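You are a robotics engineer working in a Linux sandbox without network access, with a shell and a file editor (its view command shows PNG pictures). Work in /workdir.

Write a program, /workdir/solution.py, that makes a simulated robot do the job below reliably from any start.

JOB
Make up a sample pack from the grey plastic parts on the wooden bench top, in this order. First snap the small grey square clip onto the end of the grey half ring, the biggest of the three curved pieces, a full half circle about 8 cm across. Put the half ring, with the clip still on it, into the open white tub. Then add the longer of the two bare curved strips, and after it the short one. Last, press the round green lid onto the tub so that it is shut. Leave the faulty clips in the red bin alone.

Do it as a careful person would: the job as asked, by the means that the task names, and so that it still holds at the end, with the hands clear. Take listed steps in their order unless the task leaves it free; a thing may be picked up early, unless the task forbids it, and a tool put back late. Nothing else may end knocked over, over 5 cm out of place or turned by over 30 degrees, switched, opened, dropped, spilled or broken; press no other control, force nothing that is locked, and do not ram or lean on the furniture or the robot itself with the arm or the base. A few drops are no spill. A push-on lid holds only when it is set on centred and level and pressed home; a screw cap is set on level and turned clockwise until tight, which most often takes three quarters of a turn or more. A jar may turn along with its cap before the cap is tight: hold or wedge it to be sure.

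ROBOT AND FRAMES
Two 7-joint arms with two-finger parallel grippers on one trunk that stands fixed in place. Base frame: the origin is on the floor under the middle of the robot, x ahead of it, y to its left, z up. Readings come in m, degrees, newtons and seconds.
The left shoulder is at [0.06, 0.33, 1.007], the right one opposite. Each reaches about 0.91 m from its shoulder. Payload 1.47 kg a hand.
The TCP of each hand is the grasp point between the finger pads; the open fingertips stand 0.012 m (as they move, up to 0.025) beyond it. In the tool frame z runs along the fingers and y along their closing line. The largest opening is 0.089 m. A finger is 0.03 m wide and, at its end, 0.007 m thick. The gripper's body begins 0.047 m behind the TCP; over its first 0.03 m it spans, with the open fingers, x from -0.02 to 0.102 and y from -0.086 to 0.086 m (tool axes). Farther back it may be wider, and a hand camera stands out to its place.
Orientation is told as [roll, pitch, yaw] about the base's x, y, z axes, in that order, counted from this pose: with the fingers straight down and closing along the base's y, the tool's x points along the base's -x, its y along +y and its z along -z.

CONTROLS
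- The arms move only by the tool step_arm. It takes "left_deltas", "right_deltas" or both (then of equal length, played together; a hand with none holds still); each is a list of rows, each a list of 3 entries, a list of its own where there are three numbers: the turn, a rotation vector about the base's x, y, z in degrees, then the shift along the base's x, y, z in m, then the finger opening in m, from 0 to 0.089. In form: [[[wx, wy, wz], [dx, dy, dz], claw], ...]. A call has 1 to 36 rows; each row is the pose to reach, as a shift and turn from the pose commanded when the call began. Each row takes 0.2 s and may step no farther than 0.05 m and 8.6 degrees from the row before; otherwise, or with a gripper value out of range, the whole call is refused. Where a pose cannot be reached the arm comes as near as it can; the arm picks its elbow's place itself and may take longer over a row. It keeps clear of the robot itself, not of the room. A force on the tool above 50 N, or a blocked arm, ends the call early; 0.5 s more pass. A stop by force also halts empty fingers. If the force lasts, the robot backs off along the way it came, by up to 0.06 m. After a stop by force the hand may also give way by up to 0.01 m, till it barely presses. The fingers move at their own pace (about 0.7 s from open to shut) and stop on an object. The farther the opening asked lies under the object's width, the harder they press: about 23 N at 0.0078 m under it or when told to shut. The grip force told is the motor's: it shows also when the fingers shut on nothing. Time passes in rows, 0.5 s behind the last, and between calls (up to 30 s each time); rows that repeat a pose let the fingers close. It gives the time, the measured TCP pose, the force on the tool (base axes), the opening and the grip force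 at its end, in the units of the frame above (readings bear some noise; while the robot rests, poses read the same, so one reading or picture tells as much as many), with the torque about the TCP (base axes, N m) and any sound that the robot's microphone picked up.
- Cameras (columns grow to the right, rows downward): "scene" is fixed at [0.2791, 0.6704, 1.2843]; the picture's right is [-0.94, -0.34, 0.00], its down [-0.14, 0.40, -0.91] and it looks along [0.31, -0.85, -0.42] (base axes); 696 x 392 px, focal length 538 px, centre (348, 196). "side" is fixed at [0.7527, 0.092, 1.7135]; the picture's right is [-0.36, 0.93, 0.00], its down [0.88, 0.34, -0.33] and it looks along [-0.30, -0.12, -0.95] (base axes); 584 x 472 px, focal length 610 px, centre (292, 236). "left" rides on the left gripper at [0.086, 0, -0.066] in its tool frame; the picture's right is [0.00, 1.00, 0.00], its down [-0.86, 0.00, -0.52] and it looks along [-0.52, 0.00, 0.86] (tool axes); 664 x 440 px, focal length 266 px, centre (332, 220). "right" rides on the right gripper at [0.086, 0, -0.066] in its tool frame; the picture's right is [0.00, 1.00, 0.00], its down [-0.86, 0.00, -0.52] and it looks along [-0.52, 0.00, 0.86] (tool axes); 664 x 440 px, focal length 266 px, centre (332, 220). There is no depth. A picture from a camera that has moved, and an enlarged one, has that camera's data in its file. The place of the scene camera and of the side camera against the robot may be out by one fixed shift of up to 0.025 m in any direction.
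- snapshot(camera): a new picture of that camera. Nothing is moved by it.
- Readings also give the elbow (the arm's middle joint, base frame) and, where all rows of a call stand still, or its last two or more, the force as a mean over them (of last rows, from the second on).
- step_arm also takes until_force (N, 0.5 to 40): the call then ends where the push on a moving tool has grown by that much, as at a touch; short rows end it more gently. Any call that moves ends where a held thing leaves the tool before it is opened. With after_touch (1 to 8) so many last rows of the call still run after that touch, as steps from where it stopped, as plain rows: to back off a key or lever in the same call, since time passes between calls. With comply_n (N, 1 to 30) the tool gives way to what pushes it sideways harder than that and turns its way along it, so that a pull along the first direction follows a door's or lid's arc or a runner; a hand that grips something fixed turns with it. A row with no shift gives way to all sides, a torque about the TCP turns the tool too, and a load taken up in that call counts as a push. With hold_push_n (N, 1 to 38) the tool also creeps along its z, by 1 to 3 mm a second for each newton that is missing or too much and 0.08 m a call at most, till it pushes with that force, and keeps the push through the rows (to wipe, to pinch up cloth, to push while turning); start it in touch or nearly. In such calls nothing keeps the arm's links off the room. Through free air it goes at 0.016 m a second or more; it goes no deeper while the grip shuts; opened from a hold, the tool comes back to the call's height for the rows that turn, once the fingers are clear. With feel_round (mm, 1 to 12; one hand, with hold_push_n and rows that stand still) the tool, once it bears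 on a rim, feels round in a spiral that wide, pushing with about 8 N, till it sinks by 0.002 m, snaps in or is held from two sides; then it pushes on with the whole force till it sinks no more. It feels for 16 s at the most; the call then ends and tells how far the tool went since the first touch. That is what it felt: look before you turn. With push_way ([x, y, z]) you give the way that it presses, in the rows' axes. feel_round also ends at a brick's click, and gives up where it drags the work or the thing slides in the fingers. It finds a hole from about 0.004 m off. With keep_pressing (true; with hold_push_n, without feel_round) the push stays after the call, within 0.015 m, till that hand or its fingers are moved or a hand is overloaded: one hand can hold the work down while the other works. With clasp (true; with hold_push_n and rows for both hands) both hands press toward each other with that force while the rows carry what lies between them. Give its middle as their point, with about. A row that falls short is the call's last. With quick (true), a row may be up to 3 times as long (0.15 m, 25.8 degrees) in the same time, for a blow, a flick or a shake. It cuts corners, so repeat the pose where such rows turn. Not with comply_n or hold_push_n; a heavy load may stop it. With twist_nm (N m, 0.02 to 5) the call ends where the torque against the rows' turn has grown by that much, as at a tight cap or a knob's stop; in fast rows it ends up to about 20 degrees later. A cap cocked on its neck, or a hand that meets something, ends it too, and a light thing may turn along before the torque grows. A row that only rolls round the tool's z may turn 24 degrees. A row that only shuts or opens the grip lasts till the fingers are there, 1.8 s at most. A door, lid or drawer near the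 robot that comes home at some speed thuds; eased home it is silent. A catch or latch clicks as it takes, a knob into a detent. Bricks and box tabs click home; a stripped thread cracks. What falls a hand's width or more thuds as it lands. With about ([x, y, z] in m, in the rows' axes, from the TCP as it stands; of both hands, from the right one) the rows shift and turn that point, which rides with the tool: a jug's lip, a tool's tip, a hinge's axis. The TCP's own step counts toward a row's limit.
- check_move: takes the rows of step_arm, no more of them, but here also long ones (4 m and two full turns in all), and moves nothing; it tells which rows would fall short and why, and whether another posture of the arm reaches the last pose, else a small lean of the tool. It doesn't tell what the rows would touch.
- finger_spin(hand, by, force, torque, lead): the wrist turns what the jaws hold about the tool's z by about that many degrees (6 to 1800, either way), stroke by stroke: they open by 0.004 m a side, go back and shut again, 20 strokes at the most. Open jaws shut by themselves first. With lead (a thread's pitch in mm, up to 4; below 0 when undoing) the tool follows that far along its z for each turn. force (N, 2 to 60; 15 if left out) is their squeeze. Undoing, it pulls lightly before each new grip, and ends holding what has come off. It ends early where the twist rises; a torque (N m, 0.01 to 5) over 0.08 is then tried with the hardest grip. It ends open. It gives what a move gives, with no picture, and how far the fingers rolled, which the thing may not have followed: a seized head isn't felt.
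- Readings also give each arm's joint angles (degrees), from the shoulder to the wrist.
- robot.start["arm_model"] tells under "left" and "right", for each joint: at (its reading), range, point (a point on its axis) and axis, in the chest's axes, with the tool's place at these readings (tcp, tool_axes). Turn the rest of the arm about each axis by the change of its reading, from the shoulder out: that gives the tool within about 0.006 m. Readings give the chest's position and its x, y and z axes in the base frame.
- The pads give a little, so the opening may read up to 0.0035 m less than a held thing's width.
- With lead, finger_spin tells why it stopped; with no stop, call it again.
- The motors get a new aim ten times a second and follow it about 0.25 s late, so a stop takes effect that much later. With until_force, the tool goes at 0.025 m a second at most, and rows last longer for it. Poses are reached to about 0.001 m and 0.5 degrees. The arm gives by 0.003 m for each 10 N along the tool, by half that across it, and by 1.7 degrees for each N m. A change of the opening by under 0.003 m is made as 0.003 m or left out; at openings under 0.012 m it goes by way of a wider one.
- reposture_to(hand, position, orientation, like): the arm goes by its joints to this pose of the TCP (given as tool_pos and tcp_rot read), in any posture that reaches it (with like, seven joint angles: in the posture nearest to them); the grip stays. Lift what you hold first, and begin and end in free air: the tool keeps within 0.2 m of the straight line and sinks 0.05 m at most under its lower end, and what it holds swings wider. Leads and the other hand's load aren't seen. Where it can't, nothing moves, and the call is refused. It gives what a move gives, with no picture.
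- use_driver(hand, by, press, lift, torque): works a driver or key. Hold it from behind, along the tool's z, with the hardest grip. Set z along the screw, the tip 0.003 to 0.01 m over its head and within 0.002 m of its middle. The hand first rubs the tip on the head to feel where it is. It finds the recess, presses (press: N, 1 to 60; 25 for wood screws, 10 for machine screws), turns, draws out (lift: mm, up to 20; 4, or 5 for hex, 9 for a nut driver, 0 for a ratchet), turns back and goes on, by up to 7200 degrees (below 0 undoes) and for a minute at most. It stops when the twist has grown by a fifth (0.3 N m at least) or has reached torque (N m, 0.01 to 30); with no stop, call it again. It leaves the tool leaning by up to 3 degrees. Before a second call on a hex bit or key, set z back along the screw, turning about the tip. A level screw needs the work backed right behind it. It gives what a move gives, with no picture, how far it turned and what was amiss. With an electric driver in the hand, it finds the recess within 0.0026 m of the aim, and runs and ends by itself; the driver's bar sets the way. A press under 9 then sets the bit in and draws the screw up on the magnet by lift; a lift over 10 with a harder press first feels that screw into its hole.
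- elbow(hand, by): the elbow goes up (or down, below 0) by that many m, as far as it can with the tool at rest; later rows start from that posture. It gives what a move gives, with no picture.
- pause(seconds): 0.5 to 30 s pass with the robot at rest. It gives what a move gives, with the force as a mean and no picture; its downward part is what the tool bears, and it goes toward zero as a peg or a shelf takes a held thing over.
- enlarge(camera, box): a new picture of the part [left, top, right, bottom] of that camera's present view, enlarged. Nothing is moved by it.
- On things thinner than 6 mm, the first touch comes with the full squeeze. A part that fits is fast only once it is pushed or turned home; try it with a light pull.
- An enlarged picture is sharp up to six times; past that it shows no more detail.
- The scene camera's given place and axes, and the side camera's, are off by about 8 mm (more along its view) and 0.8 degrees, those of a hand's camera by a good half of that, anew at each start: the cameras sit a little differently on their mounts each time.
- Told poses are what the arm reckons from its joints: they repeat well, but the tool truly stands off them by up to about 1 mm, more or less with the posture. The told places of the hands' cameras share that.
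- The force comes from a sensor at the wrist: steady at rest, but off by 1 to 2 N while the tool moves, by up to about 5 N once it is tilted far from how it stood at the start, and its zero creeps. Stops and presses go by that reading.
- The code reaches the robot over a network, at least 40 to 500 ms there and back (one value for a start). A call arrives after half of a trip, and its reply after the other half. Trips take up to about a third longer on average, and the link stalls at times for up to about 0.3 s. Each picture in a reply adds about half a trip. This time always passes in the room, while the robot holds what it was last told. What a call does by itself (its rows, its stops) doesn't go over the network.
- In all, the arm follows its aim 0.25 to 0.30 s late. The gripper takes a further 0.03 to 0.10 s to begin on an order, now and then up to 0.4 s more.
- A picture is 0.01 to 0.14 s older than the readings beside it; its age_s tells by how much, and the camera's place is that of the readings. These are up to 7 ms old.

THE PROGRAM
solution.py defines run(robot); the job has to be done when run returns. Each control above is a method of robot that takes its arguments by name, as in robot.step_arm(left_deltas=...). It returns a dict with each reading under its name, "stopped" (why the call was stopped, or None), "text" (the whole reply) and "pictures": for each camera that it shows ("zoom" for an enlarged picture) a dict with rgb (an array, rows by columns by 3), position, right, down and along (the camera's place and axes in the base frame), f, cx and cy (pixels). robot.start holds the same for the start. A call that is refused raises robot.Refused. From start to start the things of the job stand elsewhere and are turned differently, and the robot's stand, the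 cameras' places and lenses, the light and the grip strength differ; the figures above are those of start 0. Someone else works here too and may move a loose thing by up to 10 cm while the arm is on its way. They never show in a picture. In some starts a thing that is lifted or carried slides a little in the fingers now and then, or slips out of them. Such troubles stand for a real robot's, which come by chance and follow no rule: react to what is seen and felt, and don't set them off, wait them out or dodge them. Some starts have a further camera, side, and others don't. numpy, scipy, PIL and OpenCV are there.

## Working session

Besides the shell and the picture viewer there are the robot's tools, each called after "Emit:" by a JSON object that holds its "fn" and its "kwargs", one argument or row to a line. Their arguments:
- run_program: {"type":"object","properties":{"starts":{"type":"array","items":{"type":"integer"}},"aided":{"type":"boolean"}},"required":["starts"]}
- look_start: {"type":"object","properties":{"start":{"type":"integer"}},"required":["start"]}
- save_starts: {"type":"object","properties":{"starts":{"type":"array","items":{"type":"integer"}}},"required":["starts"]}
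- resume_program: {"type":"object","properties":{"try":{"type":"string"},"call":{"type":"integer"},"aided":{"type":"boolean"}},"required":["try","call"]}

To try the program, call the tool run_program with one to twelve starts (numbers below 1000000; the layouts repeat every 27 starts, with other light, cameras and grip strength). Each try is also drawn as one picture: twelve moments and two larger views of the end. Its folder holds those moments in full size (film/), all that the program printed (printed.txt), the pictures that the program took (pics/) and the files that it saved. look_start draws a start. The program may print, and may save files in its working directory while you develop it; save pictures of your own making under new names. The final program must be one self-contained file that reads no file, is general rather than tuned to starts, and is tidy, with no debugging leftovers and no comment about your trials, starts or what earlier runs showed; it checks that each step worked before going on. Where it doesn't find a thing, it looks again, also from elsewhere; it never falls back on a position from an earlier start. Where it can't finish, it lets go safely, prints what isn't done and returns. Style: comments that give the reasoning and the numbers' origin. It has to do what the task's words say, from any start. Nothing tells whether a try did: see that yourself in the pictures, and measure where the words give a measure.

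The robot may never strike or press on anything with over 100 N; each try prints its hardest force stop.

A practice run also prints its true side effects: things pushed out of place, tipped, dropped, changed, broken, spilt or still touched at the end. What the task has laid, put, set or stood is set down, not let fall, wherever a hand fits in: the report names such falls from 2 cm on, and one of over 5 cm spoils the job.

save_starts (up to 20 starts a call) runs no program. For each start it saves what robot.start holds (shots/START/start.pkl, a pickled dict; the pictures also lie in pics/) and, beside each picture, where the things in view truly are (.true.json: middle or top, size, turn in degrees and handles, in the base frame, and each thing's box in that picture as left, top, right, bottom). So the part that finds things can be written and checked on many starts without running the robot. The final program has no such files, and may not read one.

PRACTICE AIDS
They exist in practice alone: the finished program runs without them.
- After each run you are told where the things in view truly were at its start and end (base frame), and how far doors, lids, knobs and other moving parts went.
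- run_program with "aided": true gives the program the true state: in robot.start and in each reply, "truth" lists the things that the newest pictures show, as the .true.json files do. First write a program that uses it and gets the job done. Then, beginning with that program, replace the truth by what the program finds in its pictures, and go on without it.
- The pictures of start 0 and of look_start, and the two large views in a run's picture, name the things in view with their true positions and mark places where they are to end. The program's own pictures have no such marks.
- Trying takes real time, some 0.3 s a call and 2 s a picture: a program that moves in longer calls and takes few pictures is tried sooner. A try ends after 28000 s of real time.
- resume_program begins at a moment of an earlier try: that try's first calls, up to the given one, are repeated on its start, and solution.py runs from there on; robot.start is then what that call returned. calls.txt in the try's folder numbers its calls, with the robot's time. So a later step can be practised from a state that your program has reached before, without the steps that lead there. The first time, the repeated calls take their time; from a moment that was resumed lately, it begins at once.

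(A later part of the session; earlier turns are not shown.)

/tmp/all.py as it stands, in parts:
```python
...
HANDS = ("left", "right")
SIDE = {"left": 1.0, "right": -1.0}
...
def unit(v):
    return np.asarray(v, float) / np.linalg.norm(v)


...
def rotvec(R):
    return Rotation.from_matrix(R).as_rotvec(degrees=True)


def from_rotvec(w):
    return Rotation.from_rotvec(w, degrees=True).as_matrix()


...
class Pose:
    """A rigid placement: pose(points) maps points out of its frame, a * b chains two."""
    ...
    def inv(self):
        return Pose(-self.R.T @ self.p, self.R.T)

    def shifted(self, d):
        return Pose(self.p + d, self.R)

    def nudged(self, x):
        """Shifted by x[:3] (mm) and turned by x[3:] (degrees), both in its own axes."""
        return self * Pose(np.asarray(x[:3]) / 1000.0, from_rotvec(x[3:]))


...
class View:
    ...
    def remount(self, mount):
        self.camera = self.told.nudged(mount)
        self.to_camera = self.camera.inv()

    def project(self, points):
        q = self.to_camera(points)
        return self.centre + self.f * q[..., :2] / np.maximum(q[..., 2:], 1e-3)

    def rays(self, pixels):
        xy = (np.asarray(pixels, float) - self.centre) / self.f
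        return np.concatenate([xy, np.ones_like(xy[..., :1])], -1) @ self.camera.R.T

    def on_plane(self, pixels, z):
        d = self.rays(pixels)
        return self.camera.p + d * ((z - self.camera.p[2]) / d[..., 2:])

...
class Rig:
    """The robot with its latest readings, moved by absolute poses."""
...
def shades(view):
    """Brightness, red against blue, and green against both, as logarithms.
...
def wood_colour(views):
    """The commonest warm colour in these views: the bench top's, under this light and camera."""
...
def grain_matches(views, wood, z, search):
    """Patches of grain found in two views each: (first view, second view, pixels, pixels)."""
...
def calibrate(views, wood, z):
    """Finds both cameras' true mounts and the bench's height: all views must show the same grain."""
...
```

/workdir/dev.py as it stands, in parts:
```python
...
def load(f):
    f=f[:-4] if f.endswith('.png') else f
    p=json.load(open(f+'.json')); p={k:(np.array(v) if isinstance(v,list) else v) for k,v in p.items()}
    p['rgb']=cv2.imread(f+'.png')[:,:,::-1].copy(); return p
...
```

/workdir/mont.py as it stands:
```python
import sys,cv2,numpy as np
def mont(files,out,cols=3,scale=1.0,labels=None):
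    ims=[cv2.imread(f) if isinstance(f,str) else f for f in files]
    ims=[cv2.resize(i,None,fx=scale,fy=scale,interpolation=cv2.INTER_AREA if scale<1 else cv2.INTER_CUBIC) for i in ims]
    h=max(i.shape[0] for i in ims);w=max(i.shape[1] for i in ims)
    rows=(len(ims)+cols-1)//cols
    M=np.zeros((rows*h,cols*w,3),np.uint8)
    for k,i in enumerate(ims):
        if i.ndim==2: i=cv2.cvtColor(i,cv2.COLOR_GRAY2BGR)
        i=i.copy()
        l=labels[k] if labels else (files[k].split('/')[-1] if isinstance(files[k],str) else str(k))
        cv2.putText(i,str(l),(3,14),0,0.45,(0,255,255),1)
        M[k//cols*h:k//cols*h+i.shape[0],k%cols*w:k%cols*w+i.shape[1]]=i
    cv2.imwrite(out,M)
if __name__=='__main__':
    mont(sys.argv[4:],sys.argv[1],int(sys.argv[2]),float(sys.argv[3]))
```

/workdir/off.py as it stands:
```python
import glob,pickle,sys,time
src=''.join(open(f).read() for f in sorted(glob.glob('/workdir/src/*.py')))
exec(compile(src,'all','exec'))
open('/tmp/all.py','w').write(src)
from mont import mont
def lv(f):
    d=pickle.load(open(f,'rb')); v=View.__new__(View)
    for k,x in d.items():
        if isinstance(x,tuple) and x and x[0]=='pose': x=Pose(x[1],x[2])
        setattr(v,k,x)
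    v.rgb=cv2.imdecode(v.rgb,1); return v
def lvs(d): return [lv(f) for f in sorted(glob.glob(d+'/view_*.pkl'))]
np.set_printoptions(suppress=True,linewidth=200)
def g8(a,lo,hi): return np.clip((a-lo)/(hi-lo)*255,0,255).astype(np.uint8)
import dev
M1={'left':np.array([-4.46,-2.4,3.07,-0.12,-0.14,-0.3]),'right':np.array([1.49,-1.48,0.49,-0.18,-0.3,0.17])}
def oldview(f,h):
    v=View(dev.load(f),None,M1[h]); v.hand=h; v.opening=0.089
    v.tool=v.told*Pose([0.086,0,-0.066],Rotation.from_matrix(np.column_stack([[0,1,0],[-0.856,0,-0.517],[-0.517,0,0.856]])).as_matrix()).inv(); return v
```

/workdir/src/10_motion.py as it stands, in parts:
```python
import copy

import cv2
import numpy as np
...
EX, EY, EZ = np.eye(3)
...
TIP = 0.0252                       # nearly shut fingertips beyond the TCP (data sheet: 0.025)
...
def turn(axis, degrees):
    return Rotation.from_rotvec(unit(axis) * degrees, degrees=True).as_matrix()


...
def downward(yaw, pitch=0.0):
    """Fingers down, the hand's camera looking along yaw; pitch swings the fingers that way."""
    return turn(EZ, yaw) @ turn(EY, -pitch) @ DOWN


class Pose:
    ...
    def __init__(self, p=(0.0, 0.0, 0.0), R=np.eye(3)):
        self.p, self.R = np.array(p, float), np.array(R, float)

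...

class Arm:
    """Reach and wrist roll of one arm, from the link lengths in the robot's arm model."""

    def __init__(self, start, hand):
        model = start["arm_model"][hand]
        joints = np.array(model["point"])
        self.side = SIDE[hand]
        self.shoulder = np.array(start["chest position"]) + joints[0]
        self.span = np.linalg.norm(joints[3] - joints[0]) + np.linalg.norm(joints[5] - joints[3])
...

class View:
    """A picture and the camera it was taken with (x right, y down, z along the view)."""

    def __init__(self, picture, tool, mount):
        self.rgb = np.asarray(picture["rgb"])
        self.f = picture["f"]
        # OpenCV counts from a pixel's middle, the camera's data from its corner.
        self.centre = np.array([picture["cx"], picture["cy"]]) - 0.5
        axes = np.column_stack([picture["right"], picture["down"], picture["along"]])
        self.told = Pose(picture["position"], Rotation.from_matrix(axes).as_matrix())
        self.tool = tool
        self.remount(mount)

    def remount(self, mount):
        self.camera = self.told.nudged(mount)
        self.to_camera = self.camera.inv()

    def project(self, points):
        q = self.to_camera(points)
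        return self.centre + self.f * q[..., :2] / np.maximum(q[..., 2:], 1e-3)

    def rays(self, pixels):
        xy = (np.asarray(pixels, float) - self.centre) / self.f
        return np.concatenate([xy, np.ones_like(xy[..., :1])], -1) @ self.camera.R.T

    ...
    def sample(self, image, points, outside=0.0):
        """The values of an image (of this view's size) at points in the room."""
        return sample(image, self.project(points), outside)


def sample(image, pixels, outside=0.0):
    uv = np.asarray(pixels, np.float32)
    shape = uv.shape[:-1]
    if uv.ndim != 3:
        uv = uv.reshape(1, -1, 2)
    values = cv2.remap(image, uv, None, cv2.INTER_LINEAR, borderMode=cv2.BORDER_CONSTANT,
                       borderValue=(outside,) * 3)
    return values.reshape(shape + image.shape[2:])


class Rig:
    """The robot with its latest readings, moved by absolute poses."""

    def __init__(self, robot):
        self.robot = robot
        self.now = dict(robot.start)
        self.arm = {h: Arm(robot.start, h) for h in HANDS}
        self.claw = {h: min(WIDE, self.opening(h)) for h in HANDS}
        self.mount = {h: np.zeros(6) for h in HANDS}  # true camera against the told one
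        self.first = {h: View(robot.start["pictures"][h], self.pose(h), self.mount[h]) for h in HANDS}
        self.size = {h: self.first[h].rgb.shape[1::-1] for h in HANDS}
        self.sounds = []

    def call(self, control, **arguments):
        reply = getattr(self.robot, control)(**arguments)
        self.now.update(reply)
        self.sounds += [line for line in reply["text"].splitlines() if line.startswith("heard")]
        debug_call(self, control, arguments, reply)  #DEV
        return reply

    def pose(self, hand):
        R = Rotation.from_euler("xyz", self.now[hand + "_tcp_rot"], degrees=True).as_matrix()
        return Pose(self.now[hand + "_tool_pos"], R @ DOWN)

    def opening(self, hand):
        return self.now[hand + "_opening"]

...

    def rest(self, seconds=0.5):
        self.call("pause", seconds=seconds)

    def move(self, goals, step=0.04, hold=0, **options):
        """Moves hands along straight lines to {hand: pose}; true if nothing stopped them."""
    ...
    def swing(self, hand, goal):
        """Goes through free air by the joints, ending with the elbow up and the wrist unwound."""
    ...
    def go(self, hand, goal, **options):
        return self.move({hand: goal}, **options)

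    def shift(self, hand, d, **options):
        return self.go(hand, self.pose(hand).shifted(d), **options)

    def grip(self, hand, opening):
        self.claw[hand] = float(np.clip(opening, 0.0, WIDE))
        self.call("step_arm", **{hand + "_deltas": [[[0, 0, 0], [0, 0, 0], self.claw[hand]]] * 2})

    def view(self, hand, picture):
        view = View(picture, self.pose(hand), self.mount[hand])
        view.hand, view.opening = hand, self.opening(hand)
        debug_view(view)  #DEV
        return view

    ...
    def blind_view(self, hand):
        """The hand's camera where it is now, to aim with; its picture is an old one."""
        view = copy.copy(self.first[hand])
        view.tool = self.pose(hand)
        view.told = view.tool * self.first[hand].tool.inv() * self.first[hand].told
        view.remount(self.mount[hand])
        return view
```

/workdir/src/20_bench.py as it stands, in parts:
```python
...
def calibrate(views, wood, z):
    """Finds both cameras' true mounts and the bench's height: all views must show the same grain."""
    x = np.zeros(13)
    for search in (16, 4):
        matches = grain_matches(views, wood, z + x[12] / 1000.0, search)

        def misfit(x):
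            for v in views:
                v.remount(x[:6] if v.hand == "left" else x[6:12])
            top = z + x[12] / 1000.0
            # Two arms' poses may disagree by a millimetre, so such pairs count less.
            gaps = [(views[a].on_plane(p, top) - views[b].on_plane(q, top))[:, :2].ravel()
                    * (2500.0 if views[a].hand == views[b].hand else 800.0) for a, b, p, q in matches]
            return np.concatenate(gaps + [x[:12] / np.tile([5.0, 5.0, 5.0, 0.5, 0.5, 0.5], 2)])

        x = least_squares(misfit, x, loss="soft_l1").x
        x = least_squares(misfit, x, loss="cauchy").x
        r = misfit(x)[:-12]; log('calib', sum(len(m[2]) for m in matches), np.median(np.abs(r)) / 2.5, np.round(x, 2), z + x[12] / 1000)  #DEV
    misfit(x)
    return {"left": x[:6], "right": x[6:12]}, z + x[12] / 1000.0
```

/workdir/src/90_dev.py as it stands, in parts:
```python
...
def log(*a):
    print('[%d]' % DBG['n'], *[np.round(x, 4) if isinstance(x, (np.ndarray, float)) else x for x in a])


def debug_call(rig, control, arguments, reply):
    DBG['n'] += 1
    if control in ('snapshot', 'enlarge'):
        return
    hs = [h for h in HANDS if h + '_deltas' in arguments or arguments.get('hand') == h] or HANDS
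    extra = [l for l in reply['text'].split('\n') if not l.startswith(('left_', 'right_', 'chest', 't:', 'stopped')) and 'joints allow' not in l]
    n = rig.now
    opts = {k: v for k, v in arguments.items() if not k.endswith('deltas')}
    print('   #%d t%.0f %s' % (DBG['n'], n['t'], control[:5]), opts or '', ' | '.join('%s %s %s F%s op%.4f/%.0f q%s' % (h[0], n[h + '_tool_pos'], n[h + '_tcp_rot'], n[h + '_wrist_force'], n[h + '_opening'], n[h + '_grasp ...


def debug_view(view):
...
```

View /workdir/v/a.png

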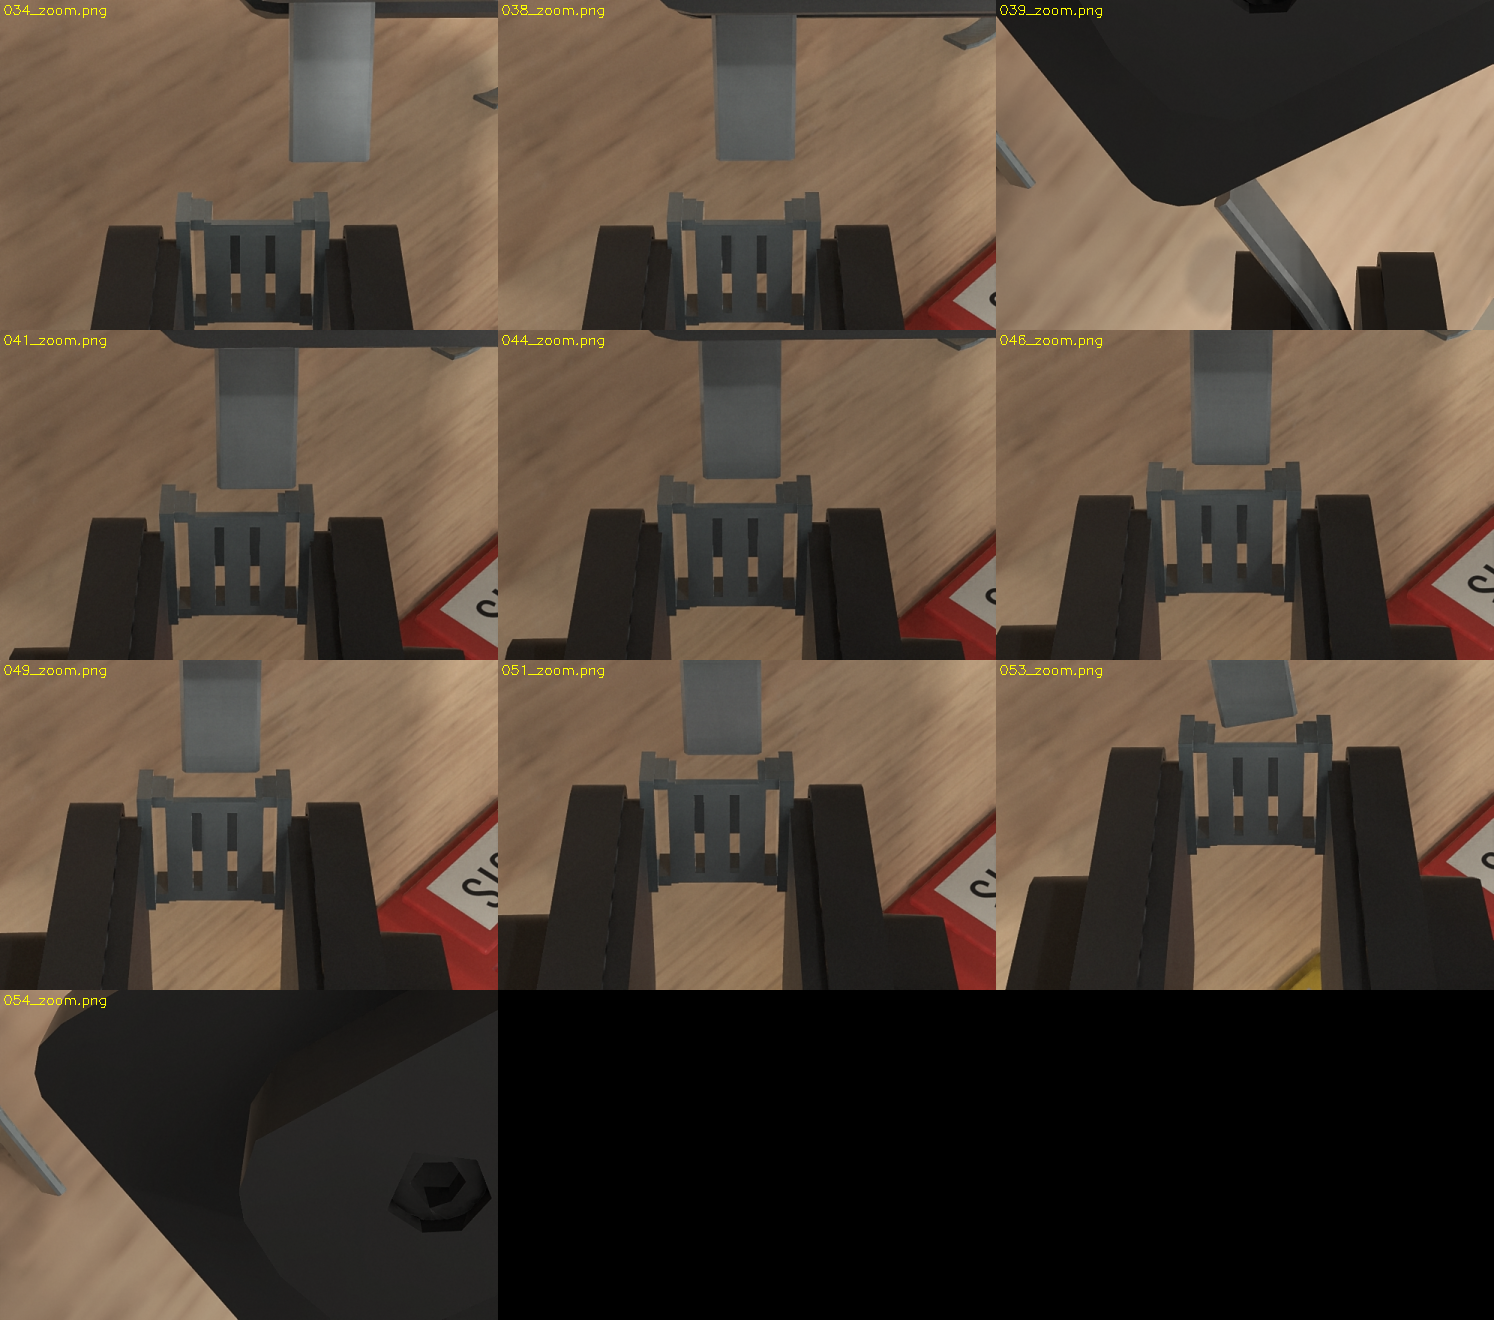

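```bash
cd /workdir; cat > t3.py <<'E'
from off import *
V=lvs('runs/010_start1'); W=lvs('runs/011_start1')
held=Pose([0.0181,-0.0005,0.0242],from_rotvec([-179.9,0,0])).nudged([-0.56,-1.84,-0.08,0,0,0])
for v in [V[5],V[9],W[0],W[2],W[3]]:
    T=v.tool.inv()*v.told; print(v.f,v.centre,T.p*1e3,rotvec(T.R))
    print(v.project((v.tool*held)([[0,0.00715,-0.00215],[0,0.00715,0.00215],[0.0048,-0.0057,0.00215]])).round(1).tolist())
for v in [V[2],V[8],W[1]]:
    T=v.tool.inv()*v.told; print(v.f,v.centre,T.p*1e3,rotvec(T.R))
E
python t3.py
```

```text
1592.3 [352.4  49. ] [ 86.45847252   0.91423679 -65.4520947 ] [-24.50738672 -24.39027278  87.64636935]
[[245.2, 224.2], [241.7, 262.4], [428.6, 205.7]]
1582.7 [343.4  82.7] [ 84.99426903  -0.14077191 -66.14782245] [-24.38554041 -24.54214564  87.56678718]
[[255.0, 233.7], [251.9, 270.9], [438.5, 214.5]]
1582.7 [334.5  82.7] [ 85.15411507  -0.16094098 -65.31929871] [-24.39166712 -24.53225002  87.49975562]
[[245.0, 242.3], [241.8, 280.1], [429.6, 223.7]]
1592.3 [322.5  31.1] [ 85.28440792  -0.15928526 -65.77008738] [-24.38973996 -24.55416708  87.52049076]
[[233.4, 189.0], [230.2, 226.8], [418.4, 170.2]]
1592.3 [322.5  19.1] [ 85.46212843  -0.13299066 -66.08537597] [-24.42682097 -24.51779694  87.54482027]
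[[232.4, 176.4], [229.2, 214.1], [416.7, 157.5]]
1582.7 [292.9  17.3] [ 88.06335749  -0.50002898 -66.10608927] [-24.30400074 -24.53518784  87.68009135]
1592.3 [400.3 144.7] [ 86.56945461   0.36313389 -65.04665758] [-24.34197937 -24.36820608  87.69537525]
1592.3 [382.3  90.9] [ 86.7014945    1.22812298 -64.98063224] [-24.33927401 -24.38875846  87.66916814]
```

```bash
cd /workdir; cat runs/011_start1/pics/041_zoom.json; echo; cat > t3.py <<'E'
from off import *
V=lvs('runs/010_start1'); W=lvs('runs/011_start1')
import pickle
st=pickle.load(open('shots/1/start.pkl','rb'))
class Rb: start=st
rig=Rig(Rb())
for h in HANDS:
    T=rig.first[h].tool.inv()*rig.first[h].told; print(T.p*1e3,T.R.round(4))
NOM=Pose([0.086,0,-0.066],np.column_stack([[0,1,0],[-0.856,0,-0.517],[-0.517,0,0.856]])); NOM.R=Rotation.from_matrix(NOM.R).as_matrix()
for v in V+W: v.tool=v.told*NOM.inv()
v=V[5]
def px(p): return (np.array(p,float)+0.5)/3-0.5+[220,200]
held=Pose([0.0181,0,0.0242],from_rotvec([180,0,0]))
obs=[((76,73),(0,1,-1,0)),((677,70),(0,-1,-1,0)),((67,187),(0,1,1,0)),((686,187),(0,-1,1,0)),((131,73),(0,1,-1,1)),((622,70),(0,-1,-1,1)),((143,630),(1,1,1,1)),((619,629),(1,-1,1,1))]
def model(x): return np.array([[-a*x[6],b*(7.15-d*x[8]),c*x[7]/2] for _,(a,b,c,d) in obs])/1000
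def res(x):
    P=v.tool*held.nudged(x[:6]); return np.r_[(v.project(P(model(x)))-px([o[0] for o in obs])).ravel(),x[3:5]*1]
r=least_squares(res,[0,0,0,0,0,0,14,4.3,1.35]); print(r.x.round(2)); held=held.nudged(r.x[:6])
def tri(pairs):
    A=np.zeros((3,3));b=np.zeros(3)
    for v,p in pairs:
        d=unit(v.rays(np.array(p,float)));M=np.eye(3)-np.outer(d,d);A+=M;b+=M@v.camera.p
    X=np.linalg.solve(A,b); return X,[round(np.linalg.norm(np.cross(unit(v.rays(np.array(p,float))),X-v.camera.p))*1e3,2) for v,p in pairs]
pw=lambda p:(np.array(p,float)+0.5)/3-0.5+[250,210]
X,e=tri([(V[9],(439,214)),(V[8],pw((246,228)))]); print(X,e)
for v in [V[9]]+[w for w in W if w.hand=='right']:
    print(((v.tool*held).inv()(X)*1e3).round(2),v.project(X).round(1),v.project((v.tool*held)([0,0.00715,-0.00215])).round(1))
E
python t3.py
```

```text
{"position": [0.4844, -0.0276, 0.9625], "right": [-0.006, 0.6999, 0.7143], "down": [0.8115, -0.4139, 0.4124], "along": [0.5843, 0.5822, -0.5654], "f": 1592.3, "cx": 323.0, "cy": 31.6, "age_s": 0.121}
[ 86.98502473  -1.7        -65.95191788] [[-0.0012 -0.8552 -0.5183]
 [ 1.     -0.0001 -0.002 ]
 [ 0.0017 -0.5183  0.8552]]
[ 85.48524571   0.06552847 -65.84928604] [[-0.0006 -0.8555 -0.5178]
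 [ 1.      0.0006 -0.0022]
 [ 0.0022 -0.5178  0.8555]]
[-0.92 -0.35  0.39  0.07 -0.07  0.05 13.87  4.33  1.3 ]
[0.55873914 0.03331412 0.90625492] [np.float64(0.2), np.float64(0.2)]
[ 6.54 -6.9   1.99] [437.3 216.4] [237.  256.7]
[ 5.06 -0.79  0.61] [338.1 222.2] [228.1 256.7]
[ 1.39 -1.65  1.21] [338.8 219.6] [215.4 206.1]
[-0.96 -1.36 -0.25] [334.6 221. ] [215.4 194.1]
[-3.07 -2.05 -0.43] [332.4 224.6] [203.5 176.2]
[-6.63 -3.46 -1.54] [333.3 222.9] [185.5 146.2]
[-8.32 -3.12 -0.62] [334.8 224.8] [191.5 122.3]
[-13.24   0.93  -0.47] [334.3 225.7] [245.9  72.4]
```

```bash
cd /workdir; python - <<'E'
from off import *
V=lvs('runs/010_start1')
for v in (V[1],V[4],V[6],V[7]):
    T=v.tool.inv()*v.told; print(T.p*1e3,T.R.round(4).tolist())
s=open('src/10_motion.py').read()
s=s.replace('''    def __init__(self, picture, tool, mount):
''','''    def __init__(self, picture, mount):
''').replace("        self.tool = tool\n","        self.tool = self.told * CAMERA.inv()  # later, so truer, than the last move's reading\n")
s=s.replace('View(picture, self.pose(hand), self.mount[hand])','View(picture, self.mount[hand])').replace('View(robot.start["pictures"][h], self.pose(h), self.mount[h])','View(robot.start["pictures"][h], self.mount[h])')
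s=s.replace("view.told = view.tool * self.first[hand].tool.inv() * self.first[hand].told","view.told = view.tool * CAMERA")
s=s.replace('''class Arm:''','''CAMERA = Pose((0.086, 0.0, -0.066), turn(EY, -31.2) @ turn(EZ, 90.0))  # on its hand (data sheet)


class Arm:''')
open('src/10_motion.py','w').write(s)
E
python -c "
from off import *
print(CAMERA.R)"; sed -i 's/v=View(dev.load(f),None,M1\[h\])/v=View(dev.load(f),M1[h])/' off.py
```

```text
[ 87.78744444  -0.71184036 -65.80401114] [[-0.0009, -0.8557, -0.5175], [1.0, 0.0002, -0.0021], [0.0019, -0.5175, 0.8557]]
[ 86.45362796   0.86695215 -66.15216253] [[-0.0023, -0.8555, -0.5178], [1.0, -0.003, 0.0005], [-0.002, -0.5178, 0.8555]]
[ 86.56947111   0.36236519 -65.18807685] [[-0.0019, -0.8566, -0.516], [1.0, -0.0016, -0.0009], [-0.0001, -0.516, 0.8566]]
[ 85.39600644  -0.49528375 -65.94063071] [[-0.0003, -0.8548, -0.519], [1.0, 0.0004, -0.0012], [0.0012, -0.519, 0.8548]]
[[ 0.         -0.85536426 -0.51802701]
 [ 1.          0.          0.        ]
 [ 0.         -0.51802701  0.85536426]]
```

```bash
cd /workdir; cat t1.py | head -30; cat > t3.py <<'E'
from off import *
for d in ('runs/009_start1','runs/009_start10'):
    V=lvs(d)
    for h in HANDS:
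        print(h,[((v.told.p-(v.tool*CAMERA).p)*1e3).round(1).tolist() for v in V if v.hand==h])
        print(h,[(rotvec(v.told.R@(v.tool*CAMERA).R.T)).round(2).tolist() for v in V if v.hand==h])
    wood={h:wood_colour([v for v in V if v.hand==h]) for h in HANDS}
    for mode in (0,1,2):
        V=lvs(d)
        for h in HANDS:
            off=np.median([v.told.p-(v.tool*CAMERA).p for v in V if v.hand==h],0)
            for v in V:
                if v.hand==h: v.told=v.told.shifted(-off*mode); v.remount(np.zeros(6))
        m,z=calibrate(V,wood,0.82)
        M=grain_matches(V,wood,z,4)
        g=np.concatenate([(V[a].on_plane(p,z)-V[b].on_plane(q,z))*SIDE[V[a].hand] for a,b,p,q in M if V[a].hand!=V[b].hand])
        print('mode',mode,'L-R',np.median(g,0)*1e3,len(g))
E
python t3.py
```

```text
from off import *
for d in sys.argv[1:]:
    V=lvs(d)[:10]
    t=time.time()
    wood={h:wood_colour([v for v in V if v.hand==h]) for h in HANDS}; print(wood, {h:wood_colour([v for v in V[:2] if v.hand==h]) for h in HANDS})
    z=rough_height(V[:2],wood); print(z,time.time()-t)
    m,z=calibrate(V[2:],wood,z); print(time.time()-t)
g=Grid(*AHEAD,0.001).points(z)
mont([g8(grain(v,wood[v.hand],g,1.0)[0],-.03,.03) for v in V[2:8]],'v/a.png',3,0.5)
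left [[-0.9, -1.9, 0.4], [-0.7, -1.8, 0.1], [-0.6, -2.1, 0.3], [0.2, -1.3, -0.0], [-0.6, -1.8, 0.0]]
left [[-0.06, -0.01, -0.07], [-0.11, -0.07, -0.11], [-0.17, -0.06, -0.09], [-0.05, -0.17, -0.07], [-0.15, -0.05, -0.1]]
right [[0.2, 0.5, -0.5], [-0.0, 0.2, -0.2], [1.1, 0.9, -0.3], [1.3, 0.6, -0.1], [0.8, 0.4, -0.2]]
right [[-0.11, -0.09, -0.11], [-0.05, -0.02, -0.04], [-0.05, -0.07, -0.07], [-0.09, -0.14, -0.09], [0.03, -0.06, -0.13]]
[0] calib 2863 0.2304 [-5.47 -1.59  4.45  0.08  0.06 -0.34  0.9  -1.36  0.26 -0.17 -0.18  0.06  0.6 ] 0.8206
[0] calib 2812 0.2138 [-5.56 -1.53  4.32  0.08  0.08 -0.33  0.8  -1.31  0.24 -0.16 -0.17  0.07  0.69] 0.8207
mode 0 L-R [-0.19939221 -0.58804342  0.        ] 1163
[0] calib 2868 0.1517 [-5.07 -1.5   3.34  0.1  -0.03 -0.21  0.73 -1.58 -0.39 -0.19 -0.13  0.22  0.33] 0.8203
[0] calib 2822 0.136 [-5.02 -1.45  3.25  0.11 -0.04 -0.2   0.7  -1.53 -0.45 -0.19 -0.14  0.22  0.39] 0.8204
mode 1 L-R [-0.03606523 -0.11924925  0.        ] 1162
[0] calib 2852 0.2094 [-4.43 -1.45  2.55  0.12 -0.16 -0.09  0.65 -1.87 -0.98 -0.22 -0.11  0.36 -0.05] 0.8199
[0] calib 2836 0.1963 [-4.38 -1.42  2.56  0.13 -0.17 -0.09  0.56 -1.84 -0.9  -0.21 -0.09  0.35 -0.08] 0.8199
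mode 2 L-R [0.24414842 0.49870813 0.        ] 1163
left [[-2.1, -0.3, -0.2], [-1.9, -0.6, 0.3], [-1.5, -0.7, -0.0], [-1.6, -0.6, 0.0], [-2.0, -0.9, 0.3]]
left [[0.04, 0.04, -0.06], [0.03, -0.05, -0.01], [-0.04, -0.02, -0.03], [0.03, -0.1, -0.08], [0.02, -0.06, -0.01]]
right [[0.1, -0.9, -0.3], [0.2, -0.6, -0.3], [0.6, -0.5, -0.1], [1.0, -0.9, -0.3], [0.5, -0.9, -0.3]]
right [[-0.01, 0.04, -0.02], [0.11, 0.07, -0.07], [0.08, -0.03, 0.01], [0.07, -0.05, 0.01], [0.08, -0.03, -0.1]]
[0] calib 2038 0.2121 [-0.37 -0.29  6.87 -0.44 -0.28  0.08  0.72 -2.25 -4.59  0.26  0.24 -0.25 -0.1 ] 0.8199
[0] calib 2128 0.1988 [-0.31 -0.3   6.93 -0.44 -0.29  0.06  0.74 -2.27 -4.7   0.25  0.24 -0.25 -0.12] 0.8199
mode 0 L-R [-0.71668804  0.17844029  0.        ] 861
[0] calib 2056 0.1202 [-0.04 -0.14  6.98 -0.41 -0.34  0.28  1.13 -2.61 -3.99  0.21  0.16 -0.02 -0.09] 0.8199
[0] calib 2123 0.103 [-0.02 -0.14  6.98 -0.42 -0.35  0.27  1.16 -2.62 -4.12  0.21  0.16 -0.02 -0.06] 0.8199
mode 1 L-R [-0.09554532  0.17000692  0.        ] 851
[0] calib 2023 0.163 [ 0.23  0.05  6.9  -0.39 -0.4   0.48  1.66 -2.87 -3.81  0.17  0.06  0.22  0.12] 0.8201
[0] calib 2143 0.1515 [ 0.22  0.02  6.89 -0.4  -0.4   0.47  1.64 -2.87 -3.87  0.17  0.07  0.22  0.12] 0.8201
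mode 2 L-R [0.54568206 0.13099657 0.        ] 854
```

```bash
cd /workdir; cat > t3.py <<'E'
from off import *
V=lvs('runs/010_start1'); W=lvs('runs/011_start1')
OFF={'left':np.array([-0.7,-1.8,0.1])/1e3,'right':np.array([0.8,0.5,-0.2])/1e3}
M={'left':[-5.02,-1.45,3.25,0.11,-0.04,-0.2],'right':[0.7,-1.53,-0.45,-0.19,-0.14,0.22]}
for v in V+W:
    v.told=v.told.shifted(-OFF[v.hand]); v.remount(M[v.hand]); v.tool=v.told*CAMERA.inv()
v=V[5]
def px(p): return (np.array(p,float)+0.5)/3-0.5+[220,200]
held=Pose([0.0181,0,0.0242],from_rotvec([180,0,0]))
obs=[((76,73),(0,1,-1,0)),((677,70),(0,-1,-1,0)),((67,187),(0,1,1,0)),((686,187),(0,-1,1,0)),((131,73),(0,1,-1,1)),((622,70),(0,-1,-1,1)),((143,630),(1,1,1,1)),((619,629),(1,-1,1,1))]
def model(x): return np.array([[-a*x[6],b*(7.15-d*x[8]),c*x[7]/2] for _,(a,b,c,d) in obs])/1000
def res(x):
    P=v.tool*held.nudged(x[:6]); return np.r_[(v.project(P(model(x)))-px([o[0] for o in obs])).ravel(),x[3:5]*1]
r=least_squares(res,[0,0,0,0,0,0,14,4.3,1.35]); print(r.x.round(2)); held=held.nudged(r.x[:6])
def tri(pairs):
    A=np.zeros((3,3));b=np.zeros(3)
    for v,p in pairs:
        d=unit(v.rays(np.array(p,float)));M=np.eye(3)-np.outer(d,d);A+=M;b+=M@v.camera.p
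    X=np.linalg.solve(A,b); return X,[round(np.linalg.norm(np.cross(unit(v.rays(np.array(p,float))),X-v.camera.p))*1e3,2) for v,p in pairs]
pw=lambda p:(np.array(p,float)+0.5)/3-0.5+[250,210]
X,e=tri([(V[9],(439,214)),(V[8],pw((246,228)))]); print(X,e, V[8].tool.inv()(X))
for v in [V[9]]+[w for w in W if w.hand=='right']:
    g=shades(v)[...,1]; u=v.project(X); c=g[:,int(u[0])-10:int(u[0])+10].mean(1); r=np.argmax((c>0.2)&(np.arange(440)>40)); row=r-1+(0.2-c[r-1])/(c[r]-c[r-1]); l=g[r-25:r-10].mean(0); i=np.nonzero(l[int(u[0])-90:int(u[0])+90]<0.2)[0]+int(u[0])-90
    print(((v.tool*held).inv()(X)*1e3).round(2),u.round(1),'seen',(i[0]+i[-1])/2,row.round(1),i[-1]-i[0]+1, np.ptp(v.project(X+np.outer([-1,1],(v.tool*held).R[:,1])*0.0035)[:,0]).round(1))
E
python t3.py
```

```text
[-0.51  0.14  1.26 -0.06 -0.06  0.08 13.89  4.33  1.3 ]
[0.55919615 0.03478157 0.90472874] [np.float64(0.54), np.float64(0.54)] [ 0.02857771 -0.00925072  0.01642631]
[ 4.78 -7.54 -1.44] [443.5 207.6] seen 439.0 215.7 107 100.1
[ 3.52 -1.45 -2.9 ] [347.4 210.4] seen 343.5 213.5 104 98.4
[-0.18 -2.28 -2.28] [347.2 206.4] seen 342.0 211.4 105 97.7
[-2.51 -2.01 -3.75] [343.3 207.4] seen 325.0 197.7 103 95.7
[-4.6  -2.69 -3.93] [340.5 210.3] seen 313.0 179.2 103 94.7
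[-8.14 -4.09 -5.05] [340.5 207.6] seen 297.5 148.5 96 92.5
[-9.87 -3.77 -4.12] [342.4 209.3] seen 301.0 125.0 99 92.4
[-14.79   0.31  -3.95] [342.9 209.1] seen 348.5 83.8 104 90.0
```

```bash
cd /workdir; python - <<'E'
s=open('src/10_motion.py').read()
a=s.index('CAMERA = Pose'); b=s.index('class Arm:')
s=s[:a]+s[b:]
a=s.index('class View:'); b=s.index('    def project(self, points):')
s=s[:a]+'''class View:
    """A hand camera's picture and where it was taken (camera: x right, y down, z along the view)."""

    def __init__(self, picture, hand, tool, mount, opening):
        self.rgb = np.asarray(picture["rgb"])
        self.f = picture["f"]
        # OpenCV counts from a pixel's middle, the camera's data from its corner.
        self.centre = np.array([picture["cx"], picture["cy"]]) - 0.5
        self.hand, self.tool, self.opening = hand, tool, opening
        self.remount(mount)

    def remount(self, mount):
        self.mount = mount
        self.camera = self.tool * mount
        self.to_camera = self.camera.inv()

'''+s[b:]
a=s.index('def sample(image'); b=s.index('class Rig:')
s=s[:a]+'''def sample(image, pixels, outside=0.0):
    uv = np.asarray(pixels, np.float32)
    count = uv.size // 2
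    rows = np.resize(uv, (count // 1024 + 1, 1024, 2))  # remap takes no side over 32767
    values = cv2.remap(image, rows, None, cv2.INTER_LINEAR, borderValue=(outside,) * 4)
    return values.reshape((-1,) + image.shape[2:])[:count].reshape(uv.shape[:-1] + image.shape[2:])


'''+s[b:]
a=s.index('        self.mount = {h: np.zeros(6)'); b=s.index('        self.sounds = []')
s=s[:a]+'''        self.lens = robot.start["pictures"]
        self.mount = {h: self.pose(h).inv() * camera_pose(self.lens[h]) for h in HANDS}
        self.still = True
'''+s[b:]
s=s.replace('''        self.now.update(reply)
''','''        self.now.update(reply)
        self.still = control in ("pause", "snapshot", "enlarge")
''')
s=s.replace('''    def rest(self, seconds=0.5):
        self.call("pause", seconds=seconds)
''','''    def rest(self):
        """Lets the arms settle: the reading at a move's end can be a millimetre short."""
        if not self.still:
            self.call("pause", seconds=0.5)
''')
a=s.index('    def view(self, hand, picture):')
s=s[:a]+'''    def view(self, hand, picture=None):
        """The hand's camera where it is now; without a new picture it is only good to aim with."""
        return View(picture or self.lens[hand], hand, self.pose(hand), self.mount[hand], self.opening(hand))

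    def look(self, hand):
        self.rest()
        view = self.view(hand, self.call("snapshot", camera=hand)["pictures"][hand])
        debug_view(view)  #DEV
        return view

    def zoom(self, hand, point, times=6.0):
        """An enlarged picture round a point in the room."""
        self.rest()
        whole = self.view(hand)
        size = np.array(whole.rgb.shape[1::-1])
        half = size / times / 2.0
        middle = np.clip(whole.project(point), half, size - half)
        box = np.round(np.concatenate([middle - half, middle + half])).astype(int).tolist()
        view = self.view(hand, self.call("enlarge", camera=hand, box=box)["pictures"]["zoom"])
        debug_view(view)  #DEV
        return view
'''
s=s.replace('import copy\n\n','')
s=s.replace('''class Arm:''','''def camera_pose(picture):
    axes = np.column_stack([picture["right"], picture["down"], picture["along"]])
    return Pose(picture["position"], Rotation.from_matrix(axes).as_matrix())


class Arm:''')
open('src/10_motion.py','w').write(s)
s=open('src/20_bench.py').read()
s=s.replace('''    x = np.zeros(13)
''','''    told, x = {v.hand: v.mount for v in views}, np.zeros(13)
''').replace('''v.remount(x[:6] if v.hand == "left" else x[6:12])''','''v.remount(told[v.hand].nudged(x[:6] if v.hand == "left" else x[6:12]))''').replace('''return {"left": x[:6], "right": x[6:12]}, z''','''return {v.hand: v.mount for v in views}, z''')
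s=s.replace('''            # Two arms' poses may disagree by a millimetre, so such pairs count less.
''','''            # Two arms' poses agree less well than two poses of one arm, so such pairs count less.
''').replace('800.0','1500.0')
open('src/20_bench.py','w').write(s)
s=open('src/90_dev.py').read()
s=s.replace("    if control in ('snapshot', 'enlarge'):\n        return","    if control in ('snapshot', 'enlarge', 'pause') and not reply['text'].count('heard'):\n        return")
s=s.replace("opts = {k: v for k, v in arguments.items() if not k.endswith('deltas')}","opts = {k: (np.round(v, 3).tolist() if not isinstance(v, str) else v) for k, v in arguments.items() if not k.endswith('deltas') and k not in ('like', 'hand', 'position', 'orientation')}")
s+='''

def debug_resume(robot, start):
    st = pickle.load(open('/workdir/shots/%d/start.pkl' % start, 'rb'))
    class Rb:
        start = st
        def __getattr__(s, k): return getattr(robot, k)
    rig = Rig(Rb()); rig.still = False; rig.rest()
    return rig
'''
open('src/90_dev.py','w').write(s)
s=open('off.py').read()
s=s[:s.index('import dev')]
open('off.py','w').write(s)
E
cat > e2.py <<'E'
def run(robot):
    rig = Rig(robot)
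    z=0.82; V=[]
    for (x,y,dz,yaw,pitch) in [(0.60,0.2,0.17,15,0),(0.60,0.15,0.15,90,0),(0.55,0.2,0.16,165,-25),(0.56,0.2,0.15,50,-25)]:
        rig.move({h: Pose([x, y*SIDE[h], z+dz], downward(yaw*SIDE[h],pitch)) for h in HANDS})
        for h in HANDS: V.append(rig.look(h))
    log(list(rig.call('enlarge',camera='left',box=[0,0,100,100]).keys()), list(rig.call('snapshot',camera='left').keys()))
    wood={h:wood_colour([v for v in V if v.hand==h]) for h in HANDS}
    rig.mount,z=calibrate(V,wood,z)
    pickle.dump({h:(m.p,m.R) for h,m in rig.mount.items()},open('mount.pkl','wb'))
    ring=Pose([0.630,0.1325,z+0.0035],turn(EZ,-87))
    clip=Pose([0.63,-0.047+0.007,z+0.00215],turn(EZ,90))  # origin mouth, x out of the mouth
    a=np.radians(38); R=0.0335; r=0.0314
    g=ring([-r*np.sin(a),R-r*np.cos(a),0]); g[2]=z+TIP
    GL=Pose(g,downward(-87-38+180))
    g=clip([-0.018,0,0]); g[2]=z+TIP
    GR=Pose(g,downward(-90))
    rig.claw={'left':0.02,'right':0.026}
    rig.swing('left',GL.shifted([0,0.03,0.08])); rig.swing('right',GR.shifted([0,-0.08,0.08]))
    held={}
    for h,G,part in (('left',GL,ring),('right',GR,clip)):
        rig.go(h,Pose(G.p+[0,0,0.04],turn(EZ,50*SIDE[h])@G.R))
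        rig.zoom(h,part.p,4 if h=='left' else 6)
        rig.go(h,G.shifted([0,0,0.04]))
        rig.zoom(h,part.p,4 if h=='left' else 6)
        rig.go(h,G.shifted([0,0,0.008]))
        rig.zoom(h,part.p,6)
        rig.go(h,G.shifted([0,0,-0.004]),step=0.002,until_force=3)
        rig.grip(h,0); rig.rest()
        held[h]=rig.pose(h).inv()*part
        log(h,held[h].p,rotvec(held[h].R))
        rig.zoom(h,part.p,6)
        rig.shift(h,[0,0.06*SIDE[h],0.07])
        rig.zoom(h,(rig.pose(h)*held[h]).p,6)
    J=Pose([0.56,0.03,0.90],turn(EZ,0)@turn(EX,-45))
    L=J*Pose([-0.0125,0,0])*held['left'].inv()
    C=Pose([0.02,0,0],np.column_stack([-EX,-EZ,-EY]))
    Rr=J*C*held['right'].inv()
    rig.swing('left',L.shifted([0,0.06,0.03])); rig.swing('right',Rr.shifted([0.02,-0.06,0.03]))
    rig.move({'left':L,'right':Rr})
    rig.zoom('left',J.p,4); rig.zoom('right',J([0.008,0,0]),4)
    rig.shift('right',J.R@[-0.012,0,0],step=0.01)
    for h in HANDS: rig.zoom(h,J([0.004*(h=='right'),0,0]))
E
cat src/*.py e2.py > solution.py
```

```text
(no output)
```

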